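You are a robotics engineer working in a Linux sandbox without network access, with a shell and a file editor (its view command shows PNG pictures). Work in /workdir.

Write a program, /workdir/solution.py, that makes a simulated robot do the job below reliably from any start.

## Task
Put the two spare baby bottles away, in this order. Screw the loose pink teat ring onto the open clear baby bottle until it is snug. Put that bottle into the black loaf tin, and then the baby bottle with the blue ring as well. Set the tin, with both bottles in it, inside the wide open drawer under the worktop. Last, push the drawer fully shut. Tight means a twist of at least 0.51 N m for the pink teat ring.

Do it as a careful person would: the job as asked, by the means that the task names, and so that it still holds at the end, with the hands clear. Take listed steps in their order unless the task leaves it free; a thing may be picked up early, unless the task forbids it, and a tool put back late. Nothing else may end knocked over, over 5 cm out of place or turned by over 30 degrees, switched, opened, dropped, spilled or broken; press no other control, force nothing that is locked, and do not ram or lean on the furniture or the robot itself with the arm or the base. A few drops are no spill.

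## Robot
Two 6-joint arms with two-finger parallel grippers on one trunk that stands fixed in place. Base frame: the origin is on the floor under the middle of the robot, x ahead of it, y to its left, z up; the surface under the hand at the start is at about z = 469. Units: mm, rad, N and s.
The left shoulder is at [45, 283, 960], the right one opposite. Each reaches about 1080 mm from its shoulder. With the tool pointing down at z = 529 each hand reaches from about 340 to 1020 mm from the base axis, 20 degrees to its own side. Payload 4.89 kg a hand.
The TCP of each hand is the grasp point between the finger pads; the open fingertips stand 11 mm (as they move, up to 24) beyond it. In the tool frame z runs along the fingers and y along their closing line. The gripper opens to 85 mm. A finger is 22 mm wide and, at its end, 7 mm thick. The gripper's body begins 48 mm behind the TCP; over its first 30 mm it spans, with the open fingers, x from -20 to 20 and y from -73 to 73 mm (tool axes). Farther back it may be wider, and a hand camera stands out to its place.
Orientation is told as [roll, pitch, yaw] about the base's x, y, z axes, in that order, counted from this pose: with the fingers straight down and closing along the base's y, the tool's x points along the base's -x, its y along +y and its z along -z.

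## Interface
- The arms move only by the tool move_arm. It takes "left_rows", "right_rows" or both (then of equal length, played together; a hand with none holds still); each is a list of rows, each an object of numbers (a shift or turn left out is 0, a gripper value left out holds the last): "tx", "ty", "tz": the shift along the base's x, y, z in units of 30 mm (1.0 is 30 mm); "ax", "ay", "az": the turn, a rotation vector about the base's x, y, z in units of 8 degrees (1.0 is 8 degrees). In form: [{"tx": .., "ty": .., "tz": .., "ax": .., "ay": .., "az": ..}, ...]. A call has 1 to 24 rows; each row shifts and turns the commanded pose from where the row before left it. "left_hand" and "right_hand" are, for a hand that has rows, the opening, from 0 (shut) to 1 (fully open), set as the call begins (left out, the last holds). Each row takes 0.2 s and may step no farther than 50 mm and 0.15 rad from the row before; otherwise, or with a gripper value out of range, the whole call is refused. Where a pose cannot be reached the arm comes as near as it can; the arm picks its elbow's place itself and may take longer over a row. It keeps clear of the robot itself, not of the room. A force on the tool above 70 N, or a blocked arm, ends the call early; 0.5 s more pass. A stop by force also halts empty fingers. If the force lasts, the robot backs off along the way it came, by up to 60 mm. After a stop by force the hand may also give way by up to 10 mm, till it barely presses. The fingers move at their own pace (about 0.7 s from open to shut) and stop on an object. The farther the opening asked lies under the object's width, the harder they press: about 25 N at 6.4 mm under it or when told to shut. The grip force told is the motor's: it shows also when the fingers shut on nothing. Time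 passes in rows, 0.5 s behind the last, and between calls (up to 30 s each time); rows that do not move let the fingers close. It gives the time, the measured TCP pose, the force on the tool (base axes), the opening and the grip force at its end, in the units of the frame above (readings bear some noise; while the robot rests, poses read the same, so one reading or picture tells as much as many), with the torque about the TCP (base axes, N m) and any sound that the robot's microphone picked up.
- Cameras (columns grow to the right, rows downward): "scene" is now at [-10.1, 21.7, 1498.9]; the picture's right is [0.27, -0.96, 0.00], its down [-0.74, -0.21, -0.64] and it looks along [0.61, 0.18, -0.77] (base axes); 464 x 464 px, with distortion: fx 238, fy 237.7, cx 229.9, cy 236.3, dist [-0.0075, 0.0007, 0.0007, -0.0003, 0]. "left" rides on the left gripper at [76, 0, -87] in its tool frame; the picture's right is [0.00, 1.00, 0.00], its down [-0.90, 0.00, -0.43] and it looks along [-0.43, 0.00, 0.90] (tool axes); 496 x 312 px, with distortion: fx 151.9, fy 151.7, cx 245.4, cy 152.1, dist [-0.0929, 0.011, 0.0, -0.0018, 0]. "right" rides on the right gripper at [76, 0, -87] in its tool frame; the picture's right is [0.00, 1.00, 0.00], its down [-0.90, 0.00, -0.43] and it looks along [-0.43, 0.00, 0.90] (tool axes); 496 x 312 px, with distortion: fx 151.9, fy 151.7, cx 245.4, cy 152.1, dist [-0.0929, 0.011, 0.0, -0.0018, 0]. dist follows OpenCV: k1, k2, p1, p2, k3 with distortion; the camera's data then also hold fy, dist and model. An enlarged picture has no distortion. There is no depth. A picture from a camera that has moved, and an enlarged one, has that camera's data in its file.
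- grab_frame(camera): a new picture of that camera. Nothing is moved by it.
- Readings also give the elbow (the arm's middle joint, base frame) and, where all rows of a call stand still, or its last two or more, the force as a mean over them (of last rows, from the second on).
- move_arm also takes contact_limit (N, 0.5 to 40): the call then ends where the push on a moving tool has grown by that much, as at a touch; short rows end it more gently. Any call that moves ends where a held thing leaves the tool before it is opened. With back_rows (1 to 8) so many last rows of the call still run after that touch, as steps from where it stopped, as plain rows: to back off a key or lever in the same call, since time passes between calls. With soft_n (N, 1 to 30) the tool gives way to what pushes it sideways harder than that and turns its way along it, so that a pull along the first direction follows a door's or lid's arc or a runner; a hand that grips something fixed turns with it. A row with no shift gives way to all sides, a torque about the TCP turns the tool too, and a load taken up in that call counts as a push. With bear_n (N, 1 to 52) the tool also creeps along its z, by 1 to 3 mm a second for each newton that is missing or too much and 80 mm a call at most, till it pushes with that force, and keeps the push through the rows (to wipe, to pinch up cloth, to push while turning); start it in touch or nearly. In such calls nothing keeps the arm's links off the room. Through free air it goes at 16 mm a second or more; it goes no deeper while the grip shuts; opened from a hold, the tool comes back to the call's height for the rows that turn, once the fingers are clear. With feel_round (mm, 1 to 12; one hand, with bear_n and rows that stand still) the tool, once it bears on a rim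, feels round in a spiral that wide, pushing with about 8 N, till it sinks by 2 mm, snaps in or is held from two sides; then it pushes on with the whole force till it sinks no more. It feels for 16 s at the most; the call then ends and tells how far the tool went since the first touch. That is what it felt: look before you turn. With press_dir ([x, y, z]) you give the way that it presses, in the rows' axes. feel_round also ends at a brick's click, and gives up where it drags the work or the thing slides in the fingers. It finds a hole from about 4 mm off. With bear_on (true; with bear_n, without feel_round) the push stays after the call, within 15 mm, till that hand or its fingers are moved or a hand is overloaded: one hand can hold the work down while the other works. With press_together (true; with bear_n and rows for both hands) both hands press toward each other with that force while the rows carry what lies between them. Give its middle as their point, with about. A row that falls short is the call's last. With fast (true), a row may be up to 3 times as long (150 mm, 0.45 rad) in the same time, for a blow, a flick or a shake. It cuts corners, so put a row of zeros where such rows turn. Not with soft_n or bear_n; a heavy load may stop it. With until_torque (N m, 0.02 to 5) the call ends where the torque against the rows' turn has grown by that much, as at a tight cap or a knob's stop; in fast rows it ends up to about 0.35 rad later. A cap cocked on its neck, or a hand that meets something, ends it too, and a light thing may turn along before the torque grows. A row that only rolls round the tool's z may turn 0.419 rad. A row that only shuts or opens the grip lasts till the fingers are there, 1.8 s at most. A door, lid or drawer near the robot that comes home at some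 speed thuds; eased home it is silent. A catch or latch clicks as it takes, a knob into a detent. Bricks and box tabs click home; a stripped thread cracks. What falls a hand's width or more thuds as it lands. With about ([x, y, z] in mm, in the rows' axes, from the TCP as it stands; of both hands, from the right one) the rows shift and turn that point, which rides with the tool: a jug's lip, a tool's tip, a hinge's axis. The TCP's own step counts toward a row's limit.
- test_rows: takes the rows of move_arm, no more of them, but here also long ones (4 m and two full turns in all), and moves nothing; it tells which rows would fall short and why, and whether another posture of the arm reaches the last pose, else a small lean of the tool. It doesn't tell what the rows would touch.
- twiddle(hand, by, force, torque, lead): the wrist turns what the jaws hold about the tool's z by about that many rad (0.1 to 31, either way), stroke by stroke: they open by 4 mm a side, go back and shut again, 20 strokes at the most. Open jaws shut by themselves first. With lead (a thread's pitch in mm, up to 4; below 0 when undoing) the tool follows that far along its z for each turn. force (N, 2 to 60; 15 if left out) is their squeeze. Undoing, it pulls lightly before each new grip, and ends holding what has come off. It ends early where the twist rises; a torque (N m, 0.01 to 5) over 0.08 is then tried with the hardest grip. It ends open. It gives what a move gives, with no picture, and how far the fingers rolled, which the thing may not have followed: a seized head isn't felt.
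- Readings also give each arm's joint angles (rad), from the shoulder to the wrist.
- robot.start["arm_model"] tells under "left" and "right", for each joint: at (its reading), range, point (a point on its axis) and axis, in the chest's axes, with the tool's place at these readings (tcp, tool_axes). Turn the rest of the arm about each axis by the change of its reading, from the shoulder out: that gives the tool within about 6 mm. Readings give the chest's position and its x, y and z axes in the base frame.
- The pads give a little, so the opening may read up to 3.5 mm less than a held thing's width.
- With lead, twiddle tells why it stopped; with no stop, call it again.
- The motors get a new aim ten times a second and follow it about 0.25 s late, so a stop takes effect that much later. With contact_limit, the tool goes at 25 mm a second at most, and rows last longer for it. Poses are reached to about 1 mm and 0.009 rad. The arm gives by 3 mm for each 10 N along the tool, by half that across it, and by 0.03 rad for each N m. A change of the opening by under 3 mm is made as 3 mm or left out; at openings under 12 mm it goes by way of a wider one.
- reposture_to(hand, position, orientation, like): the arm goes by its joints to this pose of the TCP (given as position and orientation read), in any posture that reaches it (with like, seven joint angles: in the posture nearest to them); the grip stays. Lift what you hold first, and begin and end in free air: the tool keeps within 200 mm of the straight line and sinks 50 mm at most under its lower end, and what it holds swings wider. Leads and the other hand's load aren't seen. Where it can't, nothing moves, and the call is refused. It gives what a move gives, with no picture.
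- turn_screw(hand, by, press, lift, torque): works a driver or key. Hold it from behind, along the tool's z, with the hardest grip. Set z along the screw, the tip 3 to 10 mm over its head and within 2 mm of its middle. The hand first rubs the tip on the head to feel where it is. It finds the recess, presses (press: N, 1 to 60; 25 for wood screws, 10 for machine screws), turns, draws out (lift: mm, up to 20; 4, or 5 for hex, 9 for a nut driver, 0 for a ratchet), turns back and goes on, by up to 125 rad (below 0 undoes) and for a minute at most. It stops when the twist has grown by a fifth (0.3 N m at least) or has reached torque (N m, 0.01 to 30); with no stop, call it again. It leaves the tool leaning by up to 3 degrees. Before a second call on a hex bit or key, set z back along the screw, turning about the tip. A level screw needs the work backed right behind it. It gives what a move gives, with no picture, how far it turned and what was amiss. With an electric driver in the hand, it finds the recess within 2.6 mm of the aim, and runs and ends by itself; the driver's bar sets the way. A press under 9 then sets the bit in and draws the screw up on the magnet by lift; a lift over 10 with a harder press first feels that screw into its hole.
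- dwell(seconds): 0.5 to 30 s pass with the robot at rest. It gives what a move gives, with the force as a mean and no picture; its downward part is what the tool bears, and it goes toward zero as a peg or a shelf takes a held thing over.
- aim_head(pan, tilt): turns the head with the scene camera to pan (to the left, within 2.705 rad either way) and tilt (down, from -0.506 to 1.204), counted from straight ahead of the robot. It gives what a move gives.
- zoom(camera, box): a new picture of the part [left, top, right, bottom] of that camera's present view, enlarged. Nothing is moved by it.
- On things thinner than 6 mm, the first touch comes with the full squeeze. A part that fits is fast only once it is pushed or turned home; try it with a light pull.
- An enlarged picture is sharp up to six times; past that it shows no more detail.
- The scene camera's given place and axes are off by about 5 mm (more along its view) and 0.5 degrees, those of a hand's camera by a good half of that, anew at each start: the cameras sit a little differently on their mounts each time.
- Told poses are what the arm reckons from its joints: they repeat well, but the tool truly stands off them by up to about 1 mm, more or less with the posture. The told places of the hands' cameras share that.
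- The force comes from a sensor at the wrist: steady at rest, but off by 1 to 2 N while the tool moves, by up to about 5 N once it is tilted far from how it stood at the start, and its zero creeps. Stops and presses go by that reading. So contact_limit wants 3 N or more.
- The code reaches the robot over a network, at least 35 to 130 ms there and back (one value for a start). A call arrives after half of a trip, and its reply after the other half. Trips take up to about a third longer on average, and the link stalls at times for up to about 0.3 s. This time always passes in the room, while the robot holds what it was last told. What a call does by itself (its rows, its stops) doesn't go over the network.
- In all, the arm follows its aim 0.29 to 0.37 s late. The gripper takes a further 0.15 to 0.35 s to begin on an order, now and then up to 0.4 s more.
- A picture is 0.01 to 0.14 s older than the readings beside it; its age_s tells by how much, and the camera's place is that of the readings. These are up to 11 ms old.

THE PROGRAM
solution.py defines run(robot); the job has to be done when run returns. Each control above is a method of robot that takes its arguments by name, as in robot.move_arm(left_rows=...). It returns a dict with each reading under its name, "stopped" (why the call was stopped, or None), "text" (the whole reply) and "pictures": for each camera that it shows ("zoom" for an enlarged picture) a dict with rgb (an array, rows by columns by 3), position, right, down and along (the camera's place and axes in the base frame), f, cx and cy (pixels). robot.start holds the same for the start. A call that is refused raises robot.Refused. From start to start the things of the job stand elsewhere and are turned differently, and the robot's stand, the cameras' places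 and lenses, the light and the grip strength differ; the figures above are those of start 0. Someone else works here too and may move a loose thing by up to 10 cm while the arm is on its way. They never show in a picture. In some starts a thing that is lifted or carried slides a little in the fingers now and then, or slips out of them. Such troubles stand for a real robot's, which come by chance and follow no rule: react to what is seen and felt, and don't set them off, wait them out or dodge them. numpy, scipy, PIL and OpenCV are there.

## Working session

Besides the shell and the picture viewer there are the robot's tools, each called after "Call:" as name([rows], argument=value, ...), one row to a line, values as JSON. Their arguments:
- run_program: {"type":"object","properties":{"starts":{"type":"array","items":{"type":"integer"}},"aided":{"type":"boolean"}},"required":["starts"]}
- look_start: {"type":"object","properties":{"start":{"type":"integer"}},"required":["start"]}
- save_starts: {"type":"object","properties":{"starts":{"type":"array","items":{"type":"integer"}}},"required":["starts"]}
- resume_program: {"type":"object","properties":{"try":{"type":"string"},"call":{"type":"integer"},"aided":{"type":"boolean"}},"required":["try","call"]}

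Start 0 reads:
clock: 0.0
left_position: [508.2, 236.9, 1224.2]
left_orientation: [0.0, 0.0, 0.0]
left_wrist_force: [0.0, 0.0, 0.0]
left_moment: [0.0, 0.0, 0.0]
left_opening: 85.3
left_finger_force: 0.1
left_joint angles: [0.106, -0.044, 0.0, 1.405, 1.361, 1.571, 0.106]
left_elbow: [41.0, 415.2, 1385.0]
right_position: [524.4, -200.1, 1166.9]
right_orientation: [0.002, -0.002, -0.002]
right_wrist_force: [0.0, 0.0, 0.0]
right_moment: [0.0, 0.0, 0.0]
right_opening: 85.3
right_finger_force: 0.1
right_joint angles: [0.178, 0.01, 0.0, 1.499, 1.511, 1.569, 0.18]
right_elbow: [63.2, -412.2, 1385.0]
chest position: [-0.1, -0.2, 960.1]
chest axes: [[1.0, -0.0002, 0.0], [0.0002, 1.0, 0.0], [0.0, 0.0, 1.0]]
head pan, tilt: [0.278, 0.88]
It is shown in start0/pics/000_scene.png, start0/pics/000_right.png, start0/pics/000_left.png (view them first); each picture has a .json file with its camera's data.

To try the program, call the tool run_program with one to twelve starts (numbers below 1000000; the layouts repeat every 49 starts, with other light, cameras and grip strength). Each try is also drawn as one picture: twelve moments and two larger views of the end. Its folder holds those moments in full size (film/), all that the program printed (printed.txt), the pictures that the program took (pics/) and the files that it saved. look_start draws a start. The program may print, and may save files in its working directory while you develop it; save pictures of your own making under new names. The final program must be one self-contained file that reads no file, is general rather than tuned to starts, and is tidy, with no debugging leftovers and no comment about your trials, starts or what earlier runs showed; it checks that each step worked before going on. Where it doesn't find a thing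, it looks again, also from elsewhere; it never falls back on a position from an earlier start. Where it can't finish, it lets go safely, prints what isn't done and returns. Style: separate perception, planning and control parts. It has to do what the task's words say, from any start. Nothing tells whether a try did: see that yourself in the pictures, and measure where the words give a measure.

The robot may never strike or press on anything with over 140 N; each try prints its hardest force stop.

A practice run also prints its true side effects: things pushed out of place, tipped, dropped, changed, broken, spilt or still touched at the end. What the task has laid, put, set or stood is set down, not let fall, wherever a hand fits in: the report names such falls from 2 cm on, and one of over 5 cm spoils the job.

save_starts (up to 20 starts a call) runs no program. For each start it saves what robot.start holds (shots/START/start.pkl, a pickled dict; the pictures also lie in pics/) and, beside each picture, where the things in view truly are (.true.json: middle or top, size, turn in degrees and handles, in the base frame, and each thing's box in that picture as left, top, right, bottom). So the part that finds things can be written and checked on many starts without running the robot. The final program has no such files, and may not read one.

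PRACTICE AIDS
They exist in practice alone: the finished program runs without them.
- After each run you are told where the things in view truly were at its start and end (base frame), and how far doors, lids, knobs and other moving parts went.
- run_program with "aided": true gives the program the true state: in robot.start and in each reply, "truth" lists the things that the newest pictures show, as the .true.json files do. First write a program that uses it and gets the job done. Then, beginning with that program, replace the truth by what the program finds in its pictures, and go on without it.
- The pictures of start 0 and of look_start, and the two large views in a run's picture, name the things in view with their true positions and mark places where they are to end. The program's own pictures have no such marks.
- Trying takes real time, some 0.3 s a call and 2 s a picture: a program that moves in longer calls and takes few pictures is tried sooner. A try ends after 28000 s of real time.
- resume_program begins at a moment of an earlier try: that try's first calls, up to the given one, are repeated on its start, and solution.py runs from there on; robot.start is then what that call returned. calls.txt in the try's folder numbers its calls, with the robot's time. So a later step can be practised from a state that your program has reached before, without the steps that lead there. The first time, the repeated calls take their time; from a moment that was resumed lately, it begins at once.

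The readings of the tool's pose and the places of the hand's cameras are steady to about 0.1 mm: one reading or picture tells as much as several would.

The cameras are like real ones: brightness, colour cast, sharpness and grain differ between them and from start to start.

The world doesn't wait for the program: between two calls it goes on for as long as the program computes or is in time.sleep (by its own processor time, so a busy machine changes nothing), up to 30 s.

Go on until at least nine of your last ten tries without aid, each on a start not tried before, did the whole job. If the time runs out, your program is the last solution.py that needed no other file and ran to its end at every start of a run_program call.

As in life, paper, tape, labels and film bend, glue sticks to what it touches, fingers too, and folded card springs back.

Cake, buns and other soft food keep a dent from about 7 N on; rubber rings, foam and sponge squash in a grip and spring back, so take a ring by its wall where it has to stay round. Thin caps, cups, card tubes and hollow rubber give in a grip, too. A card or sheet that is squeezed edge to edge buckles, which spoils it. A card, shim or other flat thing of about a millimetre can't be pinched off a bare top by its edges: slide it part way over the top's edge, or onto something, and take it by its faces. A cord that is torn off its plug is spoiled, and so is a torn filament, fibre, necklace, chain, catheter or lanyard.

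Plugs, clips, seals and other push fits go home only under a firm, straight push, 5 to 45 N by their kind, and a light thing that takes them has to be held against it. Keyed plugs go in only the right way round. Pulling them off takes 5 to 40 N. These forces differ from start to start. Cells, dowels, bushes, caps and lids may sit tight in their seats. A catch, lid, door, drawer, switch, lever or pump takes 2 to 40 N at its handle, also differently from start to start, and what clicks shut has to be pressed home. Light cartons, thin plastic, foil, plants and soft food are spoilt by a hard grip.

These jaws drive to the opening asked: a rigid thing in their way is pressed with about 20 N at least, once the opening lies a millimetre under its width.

```bash
cd /workdir; ls -laR . | head -50; cat start0/pics/*.json; nproc; free -g; python3 -V; pip list 2>/dev/null
```

```text
.:
total 16
drwxr-xr-x  4 agent agent 4096 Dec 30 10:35 .
drwxr-xr-x 22 root  root  4096 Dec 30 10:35 ..
drwxr-xr-x  2 agent agent 4096 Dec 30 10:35 pics
drwxr-xr-x  3 agent agent 4096 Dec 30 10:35 start0

./pics:
total 8
drwxr-xr-x 2 agent agent 4096 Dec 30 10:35 .
drwxr-xr-x 4 agent agent 4096 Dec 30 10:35 ..

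./start0:
total 12
drwxr-xr-x 3 agent agent 4096 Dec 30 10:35 .
drwxr-xr-x 4 agent agent 4096 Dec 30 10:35 ..
drwxr-xr-x 2 agent agent 4096 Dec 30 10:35 pics

./start0/pics:
total 776
drwxr-xr-x 2 agent agent   4096 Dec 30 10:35 .
drwxr-xr-x 3 agent agent   4096 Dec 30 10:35 ..
-rw-r--r-- 1 agent agent    267 Jan  1  1970 000_left.json
-rw-r--r-- 1 agent agent 243781 Jan  1  1970 000_left.png
-rw-r--r-- 1 agent agent    269 Jan  1  1970 000_right.json
-rw-r--r-- 1 agent agent 208637 Jan  1  1970 000_right.png
-rw-r--r-- 1 agent agent    272 Jan  1  1970 000_scene.json
-rw-r--r-- 1 agent agent 316128 Jan  1  1970 000_scene.png
{"position": [431.2, 236.5, 1311.5], "right": [-0.0003, 1.0, 0.0003], "down": [0.9021, 0.0001, 0.4315], "along": [0.4315, 0.0004, -0.9021], "f": 151.9, "cx": 245.4, "cy": 152.1, "fy": 151.7, "dist": [-0.0929, 0.011, 0.0, -0.0018, 0], "model": "radial", "age_s": 0.04}{"position": [448.1, -199.7, 1253.3], "right": [0.0018, 1.0, 0.0023], "down": [0.9014, -0.0027, 0.4329], "along": [0.4329, 0.0014, -0.9014], "f": 151.9, "cx": 245.4, "cy": 152.1, "fy": 151.7, "dist": [-0.0929, 0.011, 0.0, -0.0018, 0], "model": "radial", "age_s": 0.025}{"position": [-10.1, 21.7, 1498.9], "right": [0.2746, -0.9616, 0.0], "down": [-0.7404, -0.2114, -0.6381], "along": [0.6136, 0.1752, -0.77], "f": 238.0, "cx": 229.9, "cy": 236.3, "fy": 237.7, "dist": [-0.0075, 0.0007, 0.0007, -0.0003, 0], "model": "radial", "age_s": 0.039}2
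               total        used        free      shared  buff/cache   available
Mem:               3           0           3           0           0           3
Swap:              0           0           0
Python 3.13.15
```

View /workdir/start0/pics/000_scene.png

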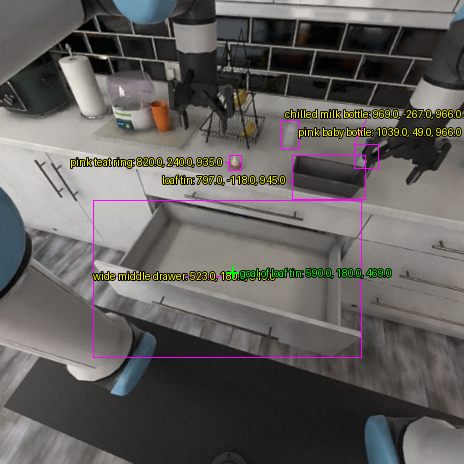

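View /workdir/start0/pics/000_right.png

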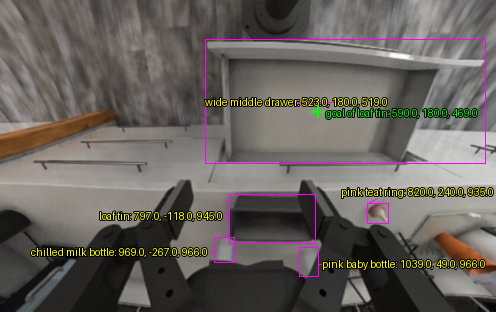

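View /workdir/start0/pics/000_left.png

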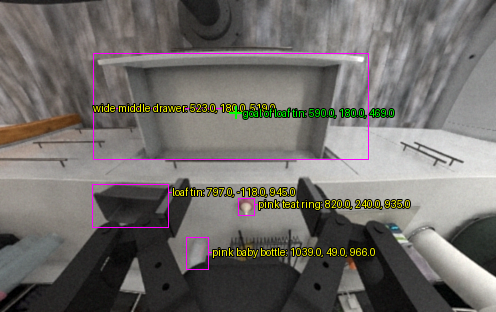

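Call:
save_starts(starts=[0,1,2,3,4,5,6,7,8,9,10,11,12,13,14,15,16,17,18,19])

```text
shots/0: start.pkl, pics/000_scene.true.json, pics/000_right.true.json, pics/000_left.true.json
shots/1: start.pkl, pics/000_scene.true.json, pics/000_right.true.json, pics/000_left.true.json
shots/2: start.pkl, pics/000_scene.true.json, pics/000_right.true.json, pics/000_left.true.json
shots/3: start.pkl, pics/000_scene.true.json, pics/000_right.true.json, pics/000_left.true.json
shots/4: start.pkl, pics/000_scene.true.json, pics/000_right.true.json, pics/000_left.true.json
shots/5: start.pkl, pics/000_scene.true.json, pics/000_right.true.json, pics/000_left.true.json
shots/6: start.pkl, pics/000_scene.true.json, pics/000_right.true.json, pics/000_left.true.json
shots/7: start.pkl, pics/000_scene.true.json, pics/000_right.true.json, pics/000_left.true.json
shots/8: start.pkl, pics/000_scene.true.json, pics/000_right.true.json, pics/000_left.true.json
shots/9: start.pkl, pics/000_scene.true.json, pics/000_right.true.json, pics/000_left.true.json
shots/10: start.pkl, pics/000_scene.true.json, pics/000_right.true.json, pics/000_left.true.json
shots/11: start.pkl, pics/000_scene.true.json, pics/000_right.true.json, pics/000_left.true.json
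shots/12: start.pkl, pics/000_scene.true.json, pics/000_right.true.json, pics/000_left.true.json
shots/13: start.pkl, pics/000_scene.true.json, pics/000_right.true.json, pics/000_left.true.json
shots/14: start.pkl, pics/000_scene.true.json, pics/000_right.true.json, pics/000_left.true.json
shots/15: start.pkl, pics/000_scene.true.json, pics/000_right.true.json, pics/000_left.true.json
shots/16: start.pkl, pics/000_scene.true.json, pics/000_right.true.json, pics/000_left.true.json
shots/17: start.pkl, pics/000_scene.true.json, pics/000_right.true.json, pics/000_left.true.json
shots/18: start.pkl, pics/000_scene.true.json, pics/000_right.true.json, pics/000_left.true.json
shots/19: start.pkl, pics/000_scene.true.json, pics/000_right.true.json, pics/000_left.true.json
```

```bash
cd /workdir; python3 -c "
import numpy, scipy, cv2, PIL
print(numpy.__version__, scipy.__version__, cv2.__version__, PIL.__version__)"; python3 -c "import matplotlib"; python3 -c "import sklearn"; python3 -c "import torch"; which gcc g++ cc; ls -R shots | head -30; ls pics | head
```

```text
2.3.5 1.16.1 4.12.0 12.3.0
shots:
0
1
10
11
12
13
14
15
16
17
18
19
2
3
4
5
6
7
8
9

shots/0:
pics
start.pkl

shots/0/pics:
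000_left.json
000_left.png
000_left.true.jsonTraceback (most recent call last):
  File "<string>", line 1, in <module>
    import matplotlib
ModuleNotFoundError: No module named 'matplotlib'
Traceback (most recent call last):
  File "<string>", line 1, in <module>
    import sklearn
ModuleNotFoundError: No module named 'sklearn'
Traceback (most recent call last):
  File "<string>", line 1, in <module>
    import torch
ModuleNotFoundError: No module named 'torch'
which: no gcc in (/usr/local/sbin:/usr/local/bin:/usr/sbin:/usr/bin:/sbin:/bin)
which: no g++ in (/usr/local/sbin:/usr/local/bin:/usr/sbin:/usr/bin:/sbin:/bin)
which: no cc in (/usr/local/sbin:/usr/local/bin:/usr/sbin:/usr/bin:/sbin:/bin)
```

```bash
cd /workdir; cat shots/0/pics/000_scene.true.json; echo; python3 -c "
import pickle
s=pickle.load(open('shots/0/start.pkl','rb'))
for k,v in s.items():
    if k=='pictures':
        for c,p in v.items(): print(c,{a:(b if a!='rgb' else b.shape) for a,b in p.items()})
    else: print(k,':',v)
"
```

```text
{"time_s": 0.0, "things": [{"name": "pink baby bottle", "centre": [1039.0, 49.0, 966.0], "size": [60.0, 60.0, 112.0], "yaw": -137.0, "tilt": 0, "foot_top_z": [910.0, 1022.0], "box": [281, 120, 298, 149]}, {"name": "chilled milk bottle", "centre": [969.0, -267.0, 966.0], "size": [60.0, 60.0, 112.0], "yaw": -155.0, "tilt": 0, "foot_top_z": [910.0, 1022.0], "box": [354, 144, 378, 168]}, {"name": "loaf tin", "centre": [797.0, -118.0, 945.0], "size": [250.0, 130.0, 70.0], "yaw": 87.0, "tilt": 0, "foot_top_z": [910.0, 980.0], "box": [292, 155, 365, 199]}, {"name": "wide middle drawer inside", "top": [590.0, 180.0, 469.0], "size": [910.0, 448.0], "yaw": -90.0}, {"name": "wide middle drawer", "centre": [523.0, 180.0, 519.0], "handles": [[294.0, 180.0, 568.0]], "moves": "slides",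 "axis": [-1.0, 0.0, 0.0], "now": 420.0, "shut_open": [0.0, 420.0], "box": [93, 200, 361, 357]}, {"name": "pink teat ring", "centre": [820.0, 240.0, 935.0], "size": [52.0, 51.0, 51.0], "yaw": -90.0, "tilt": 0, "foot_top_z": [910.0, 961.0], "box": [229, 155, 241, 170]}]}
stopped : None
text : clock: 0.0
left_position: [508.2, 236.9, 1224.2]
left_orientation: [0.0, 0.0, 0.0]
left_wrist_force: [0.0, 0.0, 0.0]
left_moment: [0.0, 0.0, 0.0]
left_opening: 85.3
left_finger_force: 0.1
left_joint angles: [0.106, -0.044, 0.0, 1.405, 1.361, 1.571, 0.106]
left_elbow: [41.0, 415.2, 1385.0]
right_position: [524.4, -200.1, 1166.9]
right_orientation: [0.002, -0.002, -0.002]
right_wrist_force: [0.0, 0.0, 0.0]
right_moment: [0.0, 0.0, 0.0]
right_opening: 85.3
right_finger_force: 0.1
right_joint angles: [0.178, 0.01, 0.0, 1.499, 1.511, 1.569, 0.18]
right_elbow: [63.2, -412.2, 1385.0]
chest position: [-0.1, -0.2, 960.1]
chest axes: [[1.0, -0.0002, 0.0], [0.0002, 1.0, 0.0], [0.0, 0.0, 1.0]]
head pan, tilt: [0.278, 0.88]
clock : 0.0
left_position : [508.2, 236.9, 1224.2]
left_orientation : [0.0, 0.0, 0.0]
left_wrist_force : [0.0, 0.0, 0.0]
left_moment : [0.0, 0.0, 0.0]
left_opening : 85.3
left_finger_force : 0.1
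left_joint angles : [0.106, -0.044, 0.0, 1.405, 1.361, 1.571, 0.106]
left_elbow : [41.0, 415.2, 1385.0]
right_position : [524.4, -200.1, 1166.9]
right_orientation : [0.002, -0.002, -0.002]
right_wrist_force : [0.0, 0.0, 0.0]
right_moment : [0.0, 0.0, 0.0]
right_opening : 85.3
right_finger_force : 0.1
right_joint angles : [0.178, 0.01, 0.0, 1.499, 1.511, 1.569, 0.18]
right_elbow : [63.2, -412.2, 1385.0]
chest position : [-0.1, -0.2, 960.1]
chest axes : [[1.0, -0.0002, 0.0], [0.0002, 1.0, 0.0], [0.0, 0.0, 1.0]]
head pan, tilt : [0.278, 0.88]
scene {'position': array([ -10.1,   21.7, 1498.9]), 'right': array([ 0.2746, -0.9616,  0.    ]), 'down': array([-0.7404, -0.2114, -0.6381]), 'along': array([ 0.6136,  0.1752, -0.77  ]), 'f': 238.0, 'cx': 229.9, 'cy': 236.3, 'fy': 237.7, 'dist': array([-0.0075,  0.0007,  0.0007, -0.0003,  0.    ]), 'model': 'radial', 'age_s': 0.039, 'rgb': (464, 464, 3)}
right {'position': array([ 448.1, -199.7, 1253.3]), 'right': array([0.0018, 1.    , 0.0023]), 'down': array([ 0.9014, -0.0027,  0.4329]), 'along': array([ 0.4329,  0.0014, -0.9014]), 'f': 151.9, 'cx': 245.4, 'cy': 152.1, 'fy': 151.7, 'dist': array([-0.0929,  0.011 ,  0.    , -0.0018,  0.    ]), 'model': 'radial', 'age_s': 0.025, 'rgb': (312, 496, 3)}
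left {'position': array([ 431.2,  236.5, 1311.5]), 'right': array([-3.e-04,  1.e+00,  3.e-04]), 'down': array([9.021e-01, 1.000e-04, 4.315e-01]), 'along': array([ 4.315e-01,  4.000e-04, -9.021e-01]), 'f': 151.9, 'cx': 245.4, 'cy': 152.1, 'fy': 151.7, 'dist': array([-0.0929,  0.011 ,  0.    , -0.0018,  0.    ]), 'model': 'radial', 'age_s': 0.04, 'rgb': (312, 496, 3)}
arm_model : {'left': {'at': [0.10716, -0.04363, 0.0, 1.40447, 1.36101, 1.57045, 0.10699], 'range': [[-2.96706, 2.96706], [-1.65806, 1.95477], [0.0, 0.0], [0.03491, 2.86234], [-1.15192, 4.76475], [-2.96706, 2.96706], [-3.05433, 3.05433]], 'point': [[60.0, 420.0, 0.0], [45.3, 282.8, 0.0], [45.3, 282.8, 0.0], [40.8, 415.0, 424.6], [422.0, 374.0, 506.3], [408.4, 247.8, 506.3], [507.9, 237.0, 406.3]], 'axis': [[0.0, 0.0, -1.0], [0.1069, 0.9943, 0.0], [0.0, 0.0, 0.0], [0.1069, 0.9943, 0.0], [-0.1069, -0.9943, 0.0], [0.9943, -0.1069, 0.0002], [-0.0002, 0.0003, 1.0]], 'slides': [False, False, False, False, False, False, False], 'tcp': [507.9, 237.0, 264.3], 'tool_axes': [[-1.0, 0.0001, -0.0002], [0.0001, 1.0, -0.0003], [0.0002, -0.0003, -1.0]]}, 'right': {'at': [0.17802, 0.01047, 0.0, 1.49941, 1.51163, 1.56923, 0.18029], 'range': [[-2.96706, 2.96706], [-1.65806, 1.95477], [0.0, 0.0], [0.03491, 2.86234], [-1.15192, 4.76475], [-2.96706, 2.96706], [-3.05433, 3.05433]], 'point': [[60.0, -420.0, 0.0], [35.6, -284.2, 0.0], [35.6, -284.2, 0.0], [63.1, -412.3, 425.0], [448.2, -343.1, 448.9], [425.7, -218.1, 448.9], [524.3, -200.2, 349.0]], 'axis': [[0.0, 0.0, 1.0], [-0.177, 0.9842, 0.0], [0.0, 0.0, 0.0], [-0.177, 0.9842, 0.0], [0.177, -0.9842, 0.0], [-0.9842, -0.177, -0.0018], [0.0015, 0.0019, -1.0]], 'slides': [False, False, False, False, False, False, False], 'tcp': [524.5, -199.9, 207.0], 'tool_axes': [[-1.0, 0.0023, -0.0015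], [0.0023, 1.0, 0.0019], [0.0015, 0.0019, -1.0]]}}
```

Call:
save_starts(starts=[20,21,22,23,24,25,26,27,28,29,30,31,32,33,34,35,36,37,38,39])

```text
shots/20: start.pkl, pics/000_scene.true.json, pics/000_right.true.json, pics/000_left.true.json
shots/21: start.pkl, pics/000_scene.true.json, pics/000_right.true.json, pics/000_left.true.json
shots/22: start.pkl, pics/000_scene.true.json, pics/000_right.true.json, pics/000_left.true.json
shots/23: start.pkl, pics/000_scene.true.json, pics/000_right.true.json, pics/000_left.true.json
shots/24: start.pkl, pics/000_scene.true.json, pics/000_right.true.json, pics/000_left.true.json
shots/25: start.pkl, pics/000_scene.true.json, pics/000_right.true.json, pics/000_left.true.json
shots/26: start.pkl, pics/000_scene.true.json, pics/000_right.true.json, pics/000_left.true.json
shots/27: start.pkl, pics/000_scene.true.json, pics/000_right.true.json, pics/000_left.true.json
shots/28: start.pkl, pics/000_scene.true.json, pics/000_right.true.json, pics/000_left.true.json
shots/29: start.pkl, pics/000_scene.true.json, pics/000_right.true.json, pics/000_left.true.json
shots/30: start.pkl, pics/000_scene.true.json, pics/000_right.true.json, pics/000_left.true.json
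shots/31: start.pkl, pics/000_scene.true.json, pics/000_right.true.json, pics/000_left.true.json
shots/32: start.pkl, pics/000_scene.true.json, pics/000_right.true.json, pics/000_left.true.json
shots/33: start.pkl, pics/000_scene.true.json, pics/000_right.true.json, pics/000_left.true.json
shots/34: start.pkl, pics/000_scene.true.json, pics/000_right.true.json, pics/000_left.true.json
shots/35: start.pkl, pics/000_scene.true.json, pics/000_right.true.json, pics/000_left.true.json
shots/36: start.pkl, pics/000_scene.true.json, pics/000_right.true.json, pics/000_left.true.json
shots/37: start.pkl, pics/000_scene.true.json, pics/000_right.true.json, pics/000_left.true.json
shots/38: start.pkl, pics/000_scene.true.json, pics/000_right.true.json, pics/000_left.true.json
shots/39: start.pkl, pics/000_scene.true.json, pics/000_right.true.json, pics/000_left.true.json
```

Call:
save_starts(starts=[40,41,42,43,44,45,46,47,48,49,50,51])

```text
shots/40: start.pkl, pics/000_scene.true.json, pics/000_right.true.json, pics/000_left.true.json
shots/41: start.pkl, pics/000_scene.true.json, pics/000_right.true.json, pics/000_left.true.json
shots/42: start.pkl, pics/000_scene.true.json, pics/000_right.true.json, pics/000_left.true.json
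shots/43: start.pkl, pics/000_scene.true.json, pics/000_right.true.json, pics/000_left.true.json
shots/44: start.pkl, pics/000_scene.true.json, pics/000_right.true.json, pics/000_left.true.json
shots/45: start.pkl, pics/000_scene.true.json, pics/000_right.true.json, pics/000_left.true.json
shots/46: start.pkl, pics/000_scene.true.json, pics/000_right.true.json, pics/000_left.true.json
shots/47: start.pkl, pics/000_scene.true.json, pics/000_right.true.json, pics/000_left.true.json
shots/48: start.pkl, pics/000_scene.true.json, pics/000_right.true.json, pics/000_left.true.json
shots/49: start.pkl, pics/000_scene.true.json, pics/000_right.true.json, pics/000_left.true.json
shots/50: start.pkl, pics/000_scene.true.json, pics/000_right.true.json, pics/000_left.true.json
shots/51: start.pkl, pics/000_scene.true.json, pics/000_right.true.json, pics/000_left.true.json
```

```bash
cd /workdir; cat > tab.py <<'E'
import json,pickle,os
for s in sorted(map(int,os.listdir('shots'))):
    T={}
    for c in ('scene','left','right'):
        for t in json.load(open(f'shots/{s}/pics/000_{c}.true.json'))['things']: T[t['name']]=t
    st=pickle.load(open(f'shots/{s}/start.pkl','rb'))
    def f(n):
        t=T.pop(n,None)
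        if t is None: return '-'
        return str([int(v) for v in t.get('centre',t.get('top'))])+(f"y{int(t['yaw'])}" if 'yaw' in t and 'b' not in n else '')
    d=T.get('wide middle drawer',{})
    sz=T.get('wide middle drawer inside',{}).get('size')
    print(s,'B',f('pink baby bottle'),'C',f('chilled milk bottle'),'T',f('loaf tin'),'R',f('pink teat ring'),'D',f('wide middle drawer inside'),sz,d.get('handles'),d.get('now'),[k for k in T if k!='wide middle drawer'])
E
python3 tab.py
```

```text
0 B [1039, 49, 966] C [969, -267, 966] T [797, -118, 945]y87 R [820, 240, 935]y-90 D [590, 180, 469]y-90 [910.0, 448.0] [[294.0, 180.0, 568.0]] 420.0 []
1 B [793, -214, 966] C [1105, -436, 966] T [954, -318, 945]y-107 R [770, 90, 935]y-90 D [540, 30, 469]y-90 [910.0, 448.0] [[244.0, 30.0, 568.0]] 420.0 []
2 B [955, 152, 966] C [756, -422, 966] T [965, -157, 945]y-2 R [770, 290, 935]y-90 D [540, 230, 469]y-90 [910.0, 448.0] [[244.0, 230.0, 568.0]] 420.0 []
3 B [774, 170, 966] C [883, -300, 966] T [980, -90, 945]y12 R [770, 290, 935]y-90 D [540, 230, 469]y-90 [910.0, 448.0] [[244.0, 230.0, 568.0]] 420.0 ['blue teat ring']
4 B [722, 115, 966] C [762, -270, 966] T [1055, -127, 945]y138 R [770, 290, 935]y-90 D [540, 230, 469]y-90 [910.0, 448.0] [[244.0, 230.0, 568.0]] 420.0 ['blue teat ring']
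5 B [883, -496, 966] C [354, -715, 966] T [642, -478, 945]y-57 R - D [544, -7, 469]y-135 [910.0, 448.0] [[335.0, 202.0, 568.0]] 420.0 ['blue teat ring']
6 B [860, 59, 966] C [868, -392, 966] T [1035, -20, 945]y53 R [820, 240, 935]y-90 D [590, 180, 469]y-90 [910.0, 448.0] [[294.0, 180.0, 568.0]] 420.0 ['blue teat ring']
7 B [812, 196, 966] C [812, -38, 966] T [1033, -33, 945]y107 R [820, 290, 935]y-90 D [590, 230, 469]y-90 [910.0, 448.0] [[294.0, 230.0, 568.0]] 420.0 ['blue teat ring']
8 B [904, 59, 966] C [1033, -317, 966] T [884, -140, 945]y22 R [820, 290, 935]y-90 D [590, 230, 469]y-90 [910.0, 448.0] [[294.0, 230.0, 568.0]] 420.0 []
9 B [735, 20, 966] C [811, -310, 966] T [990, -191, 945]y84 R - D [540, 180, 469]y-90 [910.0, 448.0] [[244.0, 180.0, 568.0]] 420.0 ['blue teat ring']
10 B [970, 99, 966] C [886, -457, 966] T [945, -90, 945]y9 R - D [640, 230, 469]y-90 [910.0, 448.0] [[344.0, 230.0, 568.0]] 420.0 []
11 B [1027, 32, 966] C [905, -466, 966] T [885, -142, 945]y2 R [770, 190, 935]y-90 D [540, 130, 469]y-90 [910.0, 448.0] [[244.0, 130.0, 568.0]] 420.0 ['banana', 'wire fruit stand']
12 B [941, 124, 966] C [798, -525, 966] T [864, -95, 945]y-168 R [820, 240, 935]y-90 D [590, 180, 469]y-90 [910.0, 448.0] [[294.0, 180.0, 568.0]] 420.0 []
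13 B [823, 57, 966] C [864, -497, 966] T [1038, -189, 945]y-39 R [770, 190, 935]y-90 D [540, 130, 469]y-90 [910.0, 448.0] [[244.0, 130.0, 568.0]] 420.0 []
14 B [822, 19, 966] C [989, -503, 966] T [778, -210, 945]y49 R [770, 190, 935]y-90 D [540, 130, 469]y-90 [910.0, 448.0] [[244.0, 130.0, 568.0]] 420.0 []
15 B [917, 167, 966] C [1085, -176, 966] T [770, -179, 945]y114 R [770, 290, 935]y-90 D [540, 230, 469]y-90 [910.0, 448.0] [[244.0, 230.0, 568.0]] 420.0 []
16 B [940, 170, 966] C [798, -313, 966] T [995, -185, 945]y-159 R [770, 290, 935]y-90 D [540, 230, 469]y-90 [910.0, 448.0] [[244.0, 230.0, 568.0]] 420.0 ['blue teat ring']
17 B [848, -797, 966] C [442, -658, 966] T [727, -868, 945]y133 R [679, -410, 935]y-135 D [474, -290, 469]y-135 [910.0, 448.0] [[264.0, -81.0, 568.0]] 420.0 ['blue teat ring']
18 B [885, -442, 966] C [538, -744, 966] T [583, -353, 945]y60 R - D [544, -7, 469]y-135 [910.0, 448.0] [[335.0, 202.0, 568.0]] 420.0 ['blue teat ring']
19 B [760, -80, 966] C [1012, -283, 966] T [1022, -75, 945]y160 R [820, 240, 935]y-90 D [590, 180, 469]y-90 [910.0, 448.0] [[294.0, 180.0, 568.0]] 420.0 []
20 B [933, -20, 966] C [955, -589, 966] T [1051, -169, 945]y-92 R - D [590, 130, 469]y-90 [910.0, 448.0] [[294.0, 130.0, 568.0]] 420.0 []
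21 B [1038, 75, 966] C [827, -313, 966] T [1032, -116, 945]y-158 R [820, 190, 935]y-90 D [590, 130, 469]y-90 [910.0, 448.0] [[294.0, 130.0, 568.0]] 420.0 ['blue teat ring']
22 B [833, 239, 966] C [1064, -149, 966] T [1019, 330, 945]y100 R [622, 255, 935]y-45 D [502, 49, 469]y-45 [910.0, 448.0] [[293.0, -160.0, 568.0]] 420.0 ['banana', 'wire fruit stand']
23 B [728, -545, 966] C [339, -967, 966] T [644, -859, 945]y90 R [714, -445, 935]y-135 D [509, -325, 469]y-135 [910.0, 448.0] [[300.0, -116.0, 568.0]] 420.0 ['banana', 'blue teat ring', 'wire fruit stand']
24 B [914, 79, 966] C [818, -367, 966] T [835, -81, 945]y172 R [770, 240, 935]y-90 D [540, 180, 469]y-90 [910.0, 448.0] [[244.0, 180.0, 568.0]] 420.0 []
25 B [759, -38, 966] C [985, -327, 966] T [987, -72, 945]y57 R [820, 240, 935]y-90 D [590, 180, 469]y-90 [910.0, 448.0] [[294.0, 180.0, 568.0]] 420.0 []
26 B [973, 60, 966] C [815, -194, 966] T [1029, -212, 945]y74 R [770, 190, 935]y-90 D [540, 130, 469]y-90 [910.0, 448.0] [[244.0, 130.0, 568.0]] 420.0 ['blue teat ring']
27 B [840, -154, 966] C [1061, -248, 966] T [787, -339, 945]y85 R [820, 240, 935]y-90 D [590, 180, 469]y-90 [910.0, 448.0] [[294.0, 180.0, 568.0]] 420.0 []
28 B [767, 153, 966] C [784, -283, 966] T [1030, -60, 945]y-15 R [770, 240, 935]y-90 D [540, 180, 469]y-90 [910.0, 448.0] [[244.0, 180.0, 568.0]] 420.0 ['blue teat ring']
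29 B [717, 82, 966] C [744, -317, 966] T [1061, -186, 945]y-70 R [770, 190, 935]y-90 D [540, 130, 469]y-90 [910.0, 448.0] [[244.0, 130.0, 568.0]] 420.0 ['blue teat ring']
30 B [868, 18, 966] C [1092, -271, 966] T [860, -108, 945]y-179 R [770, 240, 935]y-90 D [540, 180, 469]y-90 [910.0, 448.0] [[244.0, 180.0, 568.0]] 420.0 []
31 B [863, 14, 966] C [989, -297, 966] T [921, -140, 945]y12 R [820, 240, 935]y-90 D [590, 180, 469]y-90 [910.0, 448.0] [[294.0, 180.0, 568.0]] 420.0 []
32 B [629, -503, 966] C [316, -831, 966] T [529, -752, 945]y28 R [679, -410, 935]y-135 D [474, -290, 469]y-135 [910.0, 448.0] [[264.0, -81.0, 568.0]] 420.0 ['banana', 'blue teat ring', 'wire fruit stand']
33 B [768, -27, 966] C [1017, -259, 966] T [778, -296, 945]y-92 R - D [540, 180, 469]y-90 [910.0, 448.0] [[244.0, 180.0, 568.0]] 420.0 []
34 B [868, 124, 966] C [870, -388, 966] T [1063, -147, 945]y98 R [770, 240, 935]y-90 D [540, 180, 469]y-90 [910.0, 448.0] [[244.0, 180.0, 568.0]] 420.0 []
35 B [751, 392, 966] C [735, -409, 966] T [990, -31, 945]y-136 R [770, 290, 935]y-90 D [540, 230, 469]y-90 [910.0, 448.0] [[244.0, 230.0, 568.0]] 420.0 []
36 B [876, 243, 966] C [945, 159, 966] T [1073, 276, 945]y129 R [622, 255, 935]y-45 D [502, 49, 469]y-45 [910.0, 448.0] [[293.0, -160.0, 568.0]] 420.0 ['wire fruit stand', 'banana', 'orange stacking cup']
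37 B [1035, 128, 966] C [1012, -369, 966] T [886, -41, 945]y6 R - D [640, 180, 469]y-90 [910.0, 448.0] [[344.0, 180.0, 568.0]] 420.0 []
38 B [832, 200, 966] C [880, -225, 966] T [1011, 41, 945]y89 R [770, 290, 935]y-90 D [540, 230, 469]y-90 [910.0, 448.0] [[244.0, 230.0, 568.0]] 420.0 ['blue teat ring']
39 B [859, -51, 966] C [756, -188, 966] T [994, -231, 945]y-144 R - D [540, 130, 469]y-90 [910.0, 448.0] [[244.0, 130.0, 568.0]] 420.0 ['blue teat ring']
40 B [712, -365, 966] C [637, -737, 966] T [817, -561, 945]y179 R [750, -127, 935]y-135 D [544, -7, 469]y-135 [910.0, 448.0] [[335.0, 202.0, 568.0]] 420.0 ['blue teat ring']
41 B [834, 194, 966] C [1011, -218, 966] T [1021, 32, 945]y134 R [770, 290, 935]y-90 D [540, 230, 469]y-90 [910.0, 448.0] [[244.0, 230.0, 568.0]] 420.0 ['banana', 'wire fruit stand']
42 B [737, 11, 966] C [860, -282, 966] T [945, 57, 945]y75 R [770, 290, 935]y-90 D [540, 230, 469]y-90 [910.0, 448.0] [[244.0, 230.0, 568.0]] 420.0 []
43 B [808, -152, 966] C [843, -298, 966] T [1005, 38, 945]y92 R - D [590, 180, 469]y-90 [910.0, 448.0] [[294.0, 180.0, 568.0]] 420.0 ['blue teat ring']
44 B [931, 41, 966] C [967, -335, 966] T [899, -132, 945]y21 R [770, 190, 935]y-90 D [540, 130, 469]y-90 [910.0, 448.0] [[244.0, 130.0, 568.0]] 420.0 []
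45 B [1011, 24, 966] C [971, -523, 966] T [987, -303, 945]y140 R - D [640, 130, 469]y-90 [910.0, 448.0] [[344.0, 130.0, 568.0]] 420.0 []
46 B [1052, 79, 966] C [1074, -173, 966] T [957, -50, 945]y178 R [820, 240, 935]y-90 D [590, 180, 469]y-90 [910.0, 448.0] [[294.0, 180.0, 568.0]] 420.0 []
47 B [1023, 94, 966] C [905, -387, 966] T [830, -130, 945]y-174 R [820, 240, 935]y-90 D [590, 180, 469]y-90 [910.0, 448.0] [[294.0, 180.0, 568.0]] 420.0 []
48 B [724, 101, 966] C [996, -224, 966] T [920, 25, 945]y42 R [770, 240, 935]y-90 D [540, 180, 469]y-90 [910.0, 448.0] [[244.0, 180.0, 568.0]] 420.0 []
49 B [1039, 49, 966] C [969, -267, 966] T [797, -118, 945]y87 R - D [590, 180, 469]y-90 [910.0, 448.0] [[294.0, 180.0, 568.0]] 420.0 []
50 B [793, -214, 966] C [1105, -436, 966] T [954, -318, 945]y-107 R - D [540, 30, 469]y-90 [910.0, 448.0] [[244.0, 30.0, 568.0]] 420.0 []
51 B [955, 152, 966] C [756, -422, 966] T [965, -157, 945]y-2 R [770, 290, 935]y-90 D [540, 230, 469]y-90 [910.0, 448.0] [[244.0, 230.0, 568.0]] 420.0 ['banana', 'blue teat ring', 'wire fruit stand']
```

```bash
cd /workdir; mkdir -p view; cat > mont.py <<'E'
import pickle,sys,numpy as np,cv2
def mont(ims,cols,path,scale=1):
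    h=max(i.shape[0] for i in ims); w=max(i.shape[1] for i in ims)
    rows=(len(ims)+cols-1)//cols
    M=np.zeros((rows*h,cols*w,3),np.uint8)
    for k,i in enumerate(ims):
        M[k//cols*h:k//cols*h+i.shape[0],k%cols*w:k%cols*w+i.shape[1]]=i
    if scale!=1: M=cv2.resize(M,None,fx=scale,fy=scale,interpolation=cv2.INTER_CUBIC)
    cv2.imwrite(path,M[...,::-1])
if __name__=='__main__':
    ims=[]
    for s in sys.argv[2:]:
        st=pickle.load(open(f'shots/{s}/start.pkl','rb'))
        im=st['pictures']['scene']['rgb'].copy()
        cv2.putText(im,s,(5,455),0,0.8,(255,255,0),2)
        ims.append(im)
    mont(ims,4,sys.argv[1])
E
python3 mont.py view/m1.png 1 2 3 4 5 11 17 18 22 23 32 35; python3 -c "
import pickle
for s in range(49):
    st=pickle.load(open(f'shots/{s}/start.pkl','rb'))
    print(s,st['left_position'],st['left_orientation'],st['right_position'],st['right_orientation'],st['chest position'],st['head pan, tilt'],st['pictures']['scene']['f'],st['pictures']['left']['f'])
"
```

```text
0 [508.2, 236.9, 1224.2] [0.0, 0.0, 0.0] [524.4, -200.1, 1166.9] [0.002, -0.002, -0.002] [-0.1, -0.2, 960.1] [0.278, 0.88] 238.0 151.9
1 [470.2, 62.1, 1156.8] [0.0, 0.0, 0.0] [589.1, -410.2, 1169.7] [0.0, 0.0, 0.0] [0.1, 0.1, 960.0] [0.047, 0.831] 223.3 151.9
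2 [563.5, 308.5, 1200.8] [0.0, -0.002, -0.002] [378.2, -87.6, 1226.7] [0.0, 0.0, 0.0] [-0.0, 0.3, 960.1] [0.18, 0.852] 198.0 151.9
3 [469.7, 305.7, 1176.7] [0.0, -0.002, 0.0] [528.1, -188.4, 1166.4] [-0.002, 0.0, 0.002] [0.0, -0.1, 960.1] [0.264, 0.913] 219.7 151.9
4 [499.8, 254.1, 1222.4] [0.0, 0.0, 0.0] [454.1, -136.9, 1233.0] [0.0, 0.0, 0.0] [-0.1, -0.1, 959.9] [0.251, 0.915] 232.2 151.9
5 [385.6, -37.1, 1194.0] [0.002, 0.002, 0.0] [483.7, -582.8, 1175.0] [-0.002, 0.0, 0.0] [0.0, 0.0, 960.0] [-0.288, 0.972] 222.9 151.9
6 [488.3, 276.4, 1182.7] [0.0, -0.002, 0.0] [535.2, -165.1, 1183.7] [0.0, 0.002, 0.0] [0.0, 0.0, 960.0] [0.206, 0.841] 228.8 151.9
7 [449.1, 335.0, 1174.6] [0.0, 0.0, 0.0] [539.0, -154.2, 1178.3] [0.0, -0.002, -0.002] [-0.0, -0.1, 960.0] [0.38, 0.941] 216.9 151.9
8 [536.5, 264.2, 1196.6] [-0.002, -0.002, 0.003] [453.6, -138.3, 1202.8] [0.0, -0.002, 0.0] [-0.1, -0.0, 960.1] [0.269, 0.916] 226.1 151.9
9 [421.2, 218.1, 1252.5] [-0.002, 0.0, 0.0] [534.8, -167.6, 1153.8] [0.0, 0.0, 0.0] [-0.0, 0.2, 960.0] [0.223, 0.941] 206.0 151.9
10 [482.5, 285.5, 1206.8] [0.0, 0.0, 0.0] [373.9, -104.8, 1251.5] [0.0, 0.002, 0.0] [0.0, 0.0, 960.0] [0.188, 0.771] 230.2 151.9
11 [577.4, 285.8, 1163.0] [0.0, 0.0, 0.0] [529.1, -281.3, 1217.1] [0.0, 0.0, 0.0] [-0.0, 0.0, 960.0] [0.162, 0.867] 243.6 151.9
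12 [491.3, 270.5, 1193.9] [-0.002, 0.0, 0.0] [539.2, -153.7, 1153.4] [0.0, 0.0, 0.0] [-0.0, 0.0, 960.0] [0.106, 0.794] 188.1 151.9
13 [501.6, 251.7, 1168.0] [0.0, 0.0, 0.0] [520.6, -208.8, 1198.8] [0.0, -0.002, 0.0] [0.2, 0.0, 960.0] [0.148, 0.827] 213.1 151.9
14 [534.7, 168.4, 1155.3] [0.002, -0.002, -0.002] [416.5, -226.4, 1253.9] [0.0, 0.0, 0.0] [0.0, 0.1, 960.0] [0.131, 0.874] 248.2 151.9
15 [512.4, 228.0, 1187.5] [-0.002, -0.002, 0.0] [538.4, -155.1, 1173.6] [-0.002, 0.002, 0.0] [0.0, 0.2, 960.0] [0.309, 0.86] 205.6 151.9
16 [483.0, 284.6, 1200.6] [0.0, 0.0, 0.0] [440.3, -176.6, 1240.8] [0.0, -0.002, 0.0] [0.0, 0.1, 960.0] [0.236, 0.881] 226.4 151.9
17 [383.3, -59.4, 1133.0] [0.0, 0.0, 0.0] [377.4, -568.1, 1205.2] [0.0, 0.0, 0.0] [-0.1, -0.1, 960.0] [-0.415, 0.885] 221.1 151.9
18 [387.4, -25.8, 1182.9] [0.0, 0.0, 0.0] [378.9, -413.0, 1187.9] [0.0, 0.002, 0.0] [0.1, 0.1, 960.2] [-0.258, 1.002] 226.0 151.9
19 [517.9, 212.6, 1157.4] [0.0, 0.002, -0.002] [506.5, -239.5, 1218.0] [0.0, 0.0, 0.0] [0.0, -0.0, 960.1] [0.295, 0.93] 219.0 151.9
20 [444.8, 164.7, 1216.0] [0.0, 0.0, 0.0] [441.8, -173.1, 1214.9] [0.0, -0.002, 0.0] [0.1, -0.0, 960.1] [0.087, 0.857] 197.9 151.9
21 [522.7, 202.3, 1174.4] [0.0, 0.0, 0.0] [445.6, -162.8, 1209.3] [0.0, -0.002, 0.0] [0.1, 0.1, 959.9] [0.201, 0.855] 194.9 151.9
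22 [488.3, 275.0, 1240.6] [-0.002, 0.0, -0.002] [465.8, -86.3, 1203.3] [-0.002, 0.0, 0.002] [-0.0, -0.0, 959.8] [0.18, 0.993] 181.5 151.9
23 [471.9, -46.9, 1178.2] [0.0, 0.0, 0.0] [518.7, -605.5, 1182.7] [-0.002, 0.0, 0.002] [0.0, 0.1, 960.0] [-0.545, 0.873] 205.6 151.9
24 [495.6, 262.1, 1166.4] [0.0, -0.002, 0.0] [459.3, -119.7, 1172.4] [0.0, -0.002, 0.0] [-0.1, 0.0, 960.0] [0.18, 0.932] 185.0 151.9
25 [531.9, 310.1, 1227.5] [0.0, 0.0, 0.0] [510.3, -230.3, 1199.8] [0.0, 0.002, -0.002] [0.0, -0.1, 959.9] [0.274, 0.871] 208.6 151.9
26 [448.7, 153.0, 1236.3] [0.0, 0.0, 0.0] [583.7, -230.1, 1154.2] [0.0, 0.0, 0.0] [0.1, 0.1, 959.9] [0.239, 0.949] 185.3 151.9
27 [521.9, 202.6, 1188.0] [-0.002, -0.002, -0.004] [560.5, -234.7, 1176.4] [0.0, 0.0, 0.0] [-0.0, 0.1, 960.0] [0.143, 0.937] 206.4 151.9
28 [476.3, 295.9, 1248.6] [0.0, -0.002, 0.0] [455.1, -134.8, 1184.5] [0.002, -0.002, 0.0] [0.1, -0.1, 960.1] [0.271, 0.906] 231.1 151.9
29 [503.5, 246.0, 1217.5] [0.0, 0.0, 0.0] [431.5, -195.6, 1241.5] [0.0, 0.002, 0.0] [-0.1, -0.0, 960.0] [0.216, 0.864] 248.6 151.9
30 [552.3, 324.6, 1161.9] [0.0, 0.0, 0.0] [368.5, -122.7, 1261.0] [-0.004, 0.0, 0.0] [-0.1, -0.1, 960.0] [0.316, 0.949] 246.2 151.9
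31 [577.5, 244.9, 1176.3] [0.0, 0.0, 0.0] [514.2, -224.1, 1183.4] [0.0, 0.0, 0.0] [-0.2, 0.1, 960.1] [0.264, 0.838] 213.2 151.9
32 [472.0, -40.0, 1167.8] [-0.004, 0.001, 0.002] [523.0, -563.2, 1220.5] [-0.002, -0.002, 0.0] [0.0, 0.1, 960.1] [-0.574, 0.984] 183.4 151.9
33 [449.4, 151.7, 1244.8] [0.0, 0.0, 0.0] [530.6, -182.1, 1162.7] [0.0, 0.0, 0.0] [0.1, -0.0, 959.9] [0.188, 0.946] 219.5 151.9
34 [510.4, 231.8, 1226.2] [0.0, 0.0, -0.002] [449.6, -151.7, 1225.6] [0.0, 0.0, -0.002] [-0.1, -0.1, 959.9] [0.171, 0.873] 183.9 151.9
35 [478.8, 291.7, 1211.4] [0.0, 0.002, -0.002] [384.3, -55.4, 1204.2] [0.0, 0.0, 0.0] [-0.3, -0.1, 960.0] [0.168, 0.843] 229.4 151.9
36 [545.4, 376.4, 1174.5] [0.0, 0.0, 0.0] [385.5, -45.0, 1248.6] [0.002, 0.0, 0.0] [-0.1, -0.0, 960.0] [0.119, 1.011] 210.5 151.9
37 [482.3, 285.5, 1245.1] [0.0, 0.0, 0.0] [376.9, -92.7, 1257.4] [0.0, 0.0, 0.0] [-0.2, -0.0, 960.2] [0.201, 0.859] 227.4 151.9
38 [481.9, 286.5, 1241.9] [0.0, 0.0, 0.0] [532.9, -173.2, 1185.4] [0.0, 0.0, 0.002] [-0.0, -0.1, 960.0] [0.332, 0.878] 183.3 151.9
39 [440.0, 177.0, 1253.0] [0.0, 0.0, 0.0] [420.7, -219.9, 1246.9] [0.0, -0.002, 0.002] [-0.0, -0.0, 960.0] [0.204, 0.935] 226.3 151.9
40 [472.1, -45.1, 1176.9] [0.0, 0.0, 0.0] [507.3, -497.3, 1161.7] [0.0, 0.002, 0.0] [-0.0, -0.0, 959.9] [-0.225, 1.012] 236.2 151.9
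41 [578.5, 398.1, 1177.1] [0.0, 0.0, 0.0] [369.6, -118.6, 1255.3] [-0.002, -0.002, 0.003] [0.1, -0.0, 959.9] [0.328, 0.948] 199.3 151.9
42 [557.5, 301.2, 1194.4] [0.0, 0.0, -0.002] [466.8, -88.7, 1176.4] [0.002, -0.002, 0.0] [0.2, 0.0, 960.0] [0.255, 0.951] 214.7 151.9
43 [437.7, 181.2, 1250.1] [0.0, 0.0, 0.0] [562.6, -253.7, 1168.9] [0.0, -0.002, -0.002] [-0.2, 0.0, 960.0] [0.255, 0.848] 221.1 151.9
44 [491.4, 269.0, 1174.7] [0.0, 0.0, 0.0] [518.6, -212.8, 1167.8] [0.0, 0.0, 0.0] [0.1, 0.1, 960.0] [0.187, 0.878] 182.9 151.9
45 [518.7, 212.7, 1217.6] [0.0, 0.0, 0.0] [489.8, -272.5, 1186.3] [-0.002, 0.0, 0.0] [-0.2, 0.0, 960.1] [0.115, 0.84] 205.1 151.9
46 [589.6, 338.9, 1165.2] [-0.002, 0.0, -0.002] [443.8, -167.0, 1247.8] [0.0, 0.0, 0.0] [0.1, 0.0, 960.0] [0.342, 0.82] 182.2 151.9
47 [535.5, 304.1, 1165.2] [0.0, 0.0, 0.0] [439.4, -179.0, 1227.9] [0.0, 0.0, 0.0] [-0.1, -0.1, 959.9] [0.195, 0.888] 210.2 151.9
48 [548.8, 351.9, 1194.8] [0.0, 0.0, 0.0] [378.3, -90.1, 1248.9] [-0.002, -0.004, -0.004] [-0.2, -0.1, 960.0] [0.288, 0.885] 202.6 151.9
```

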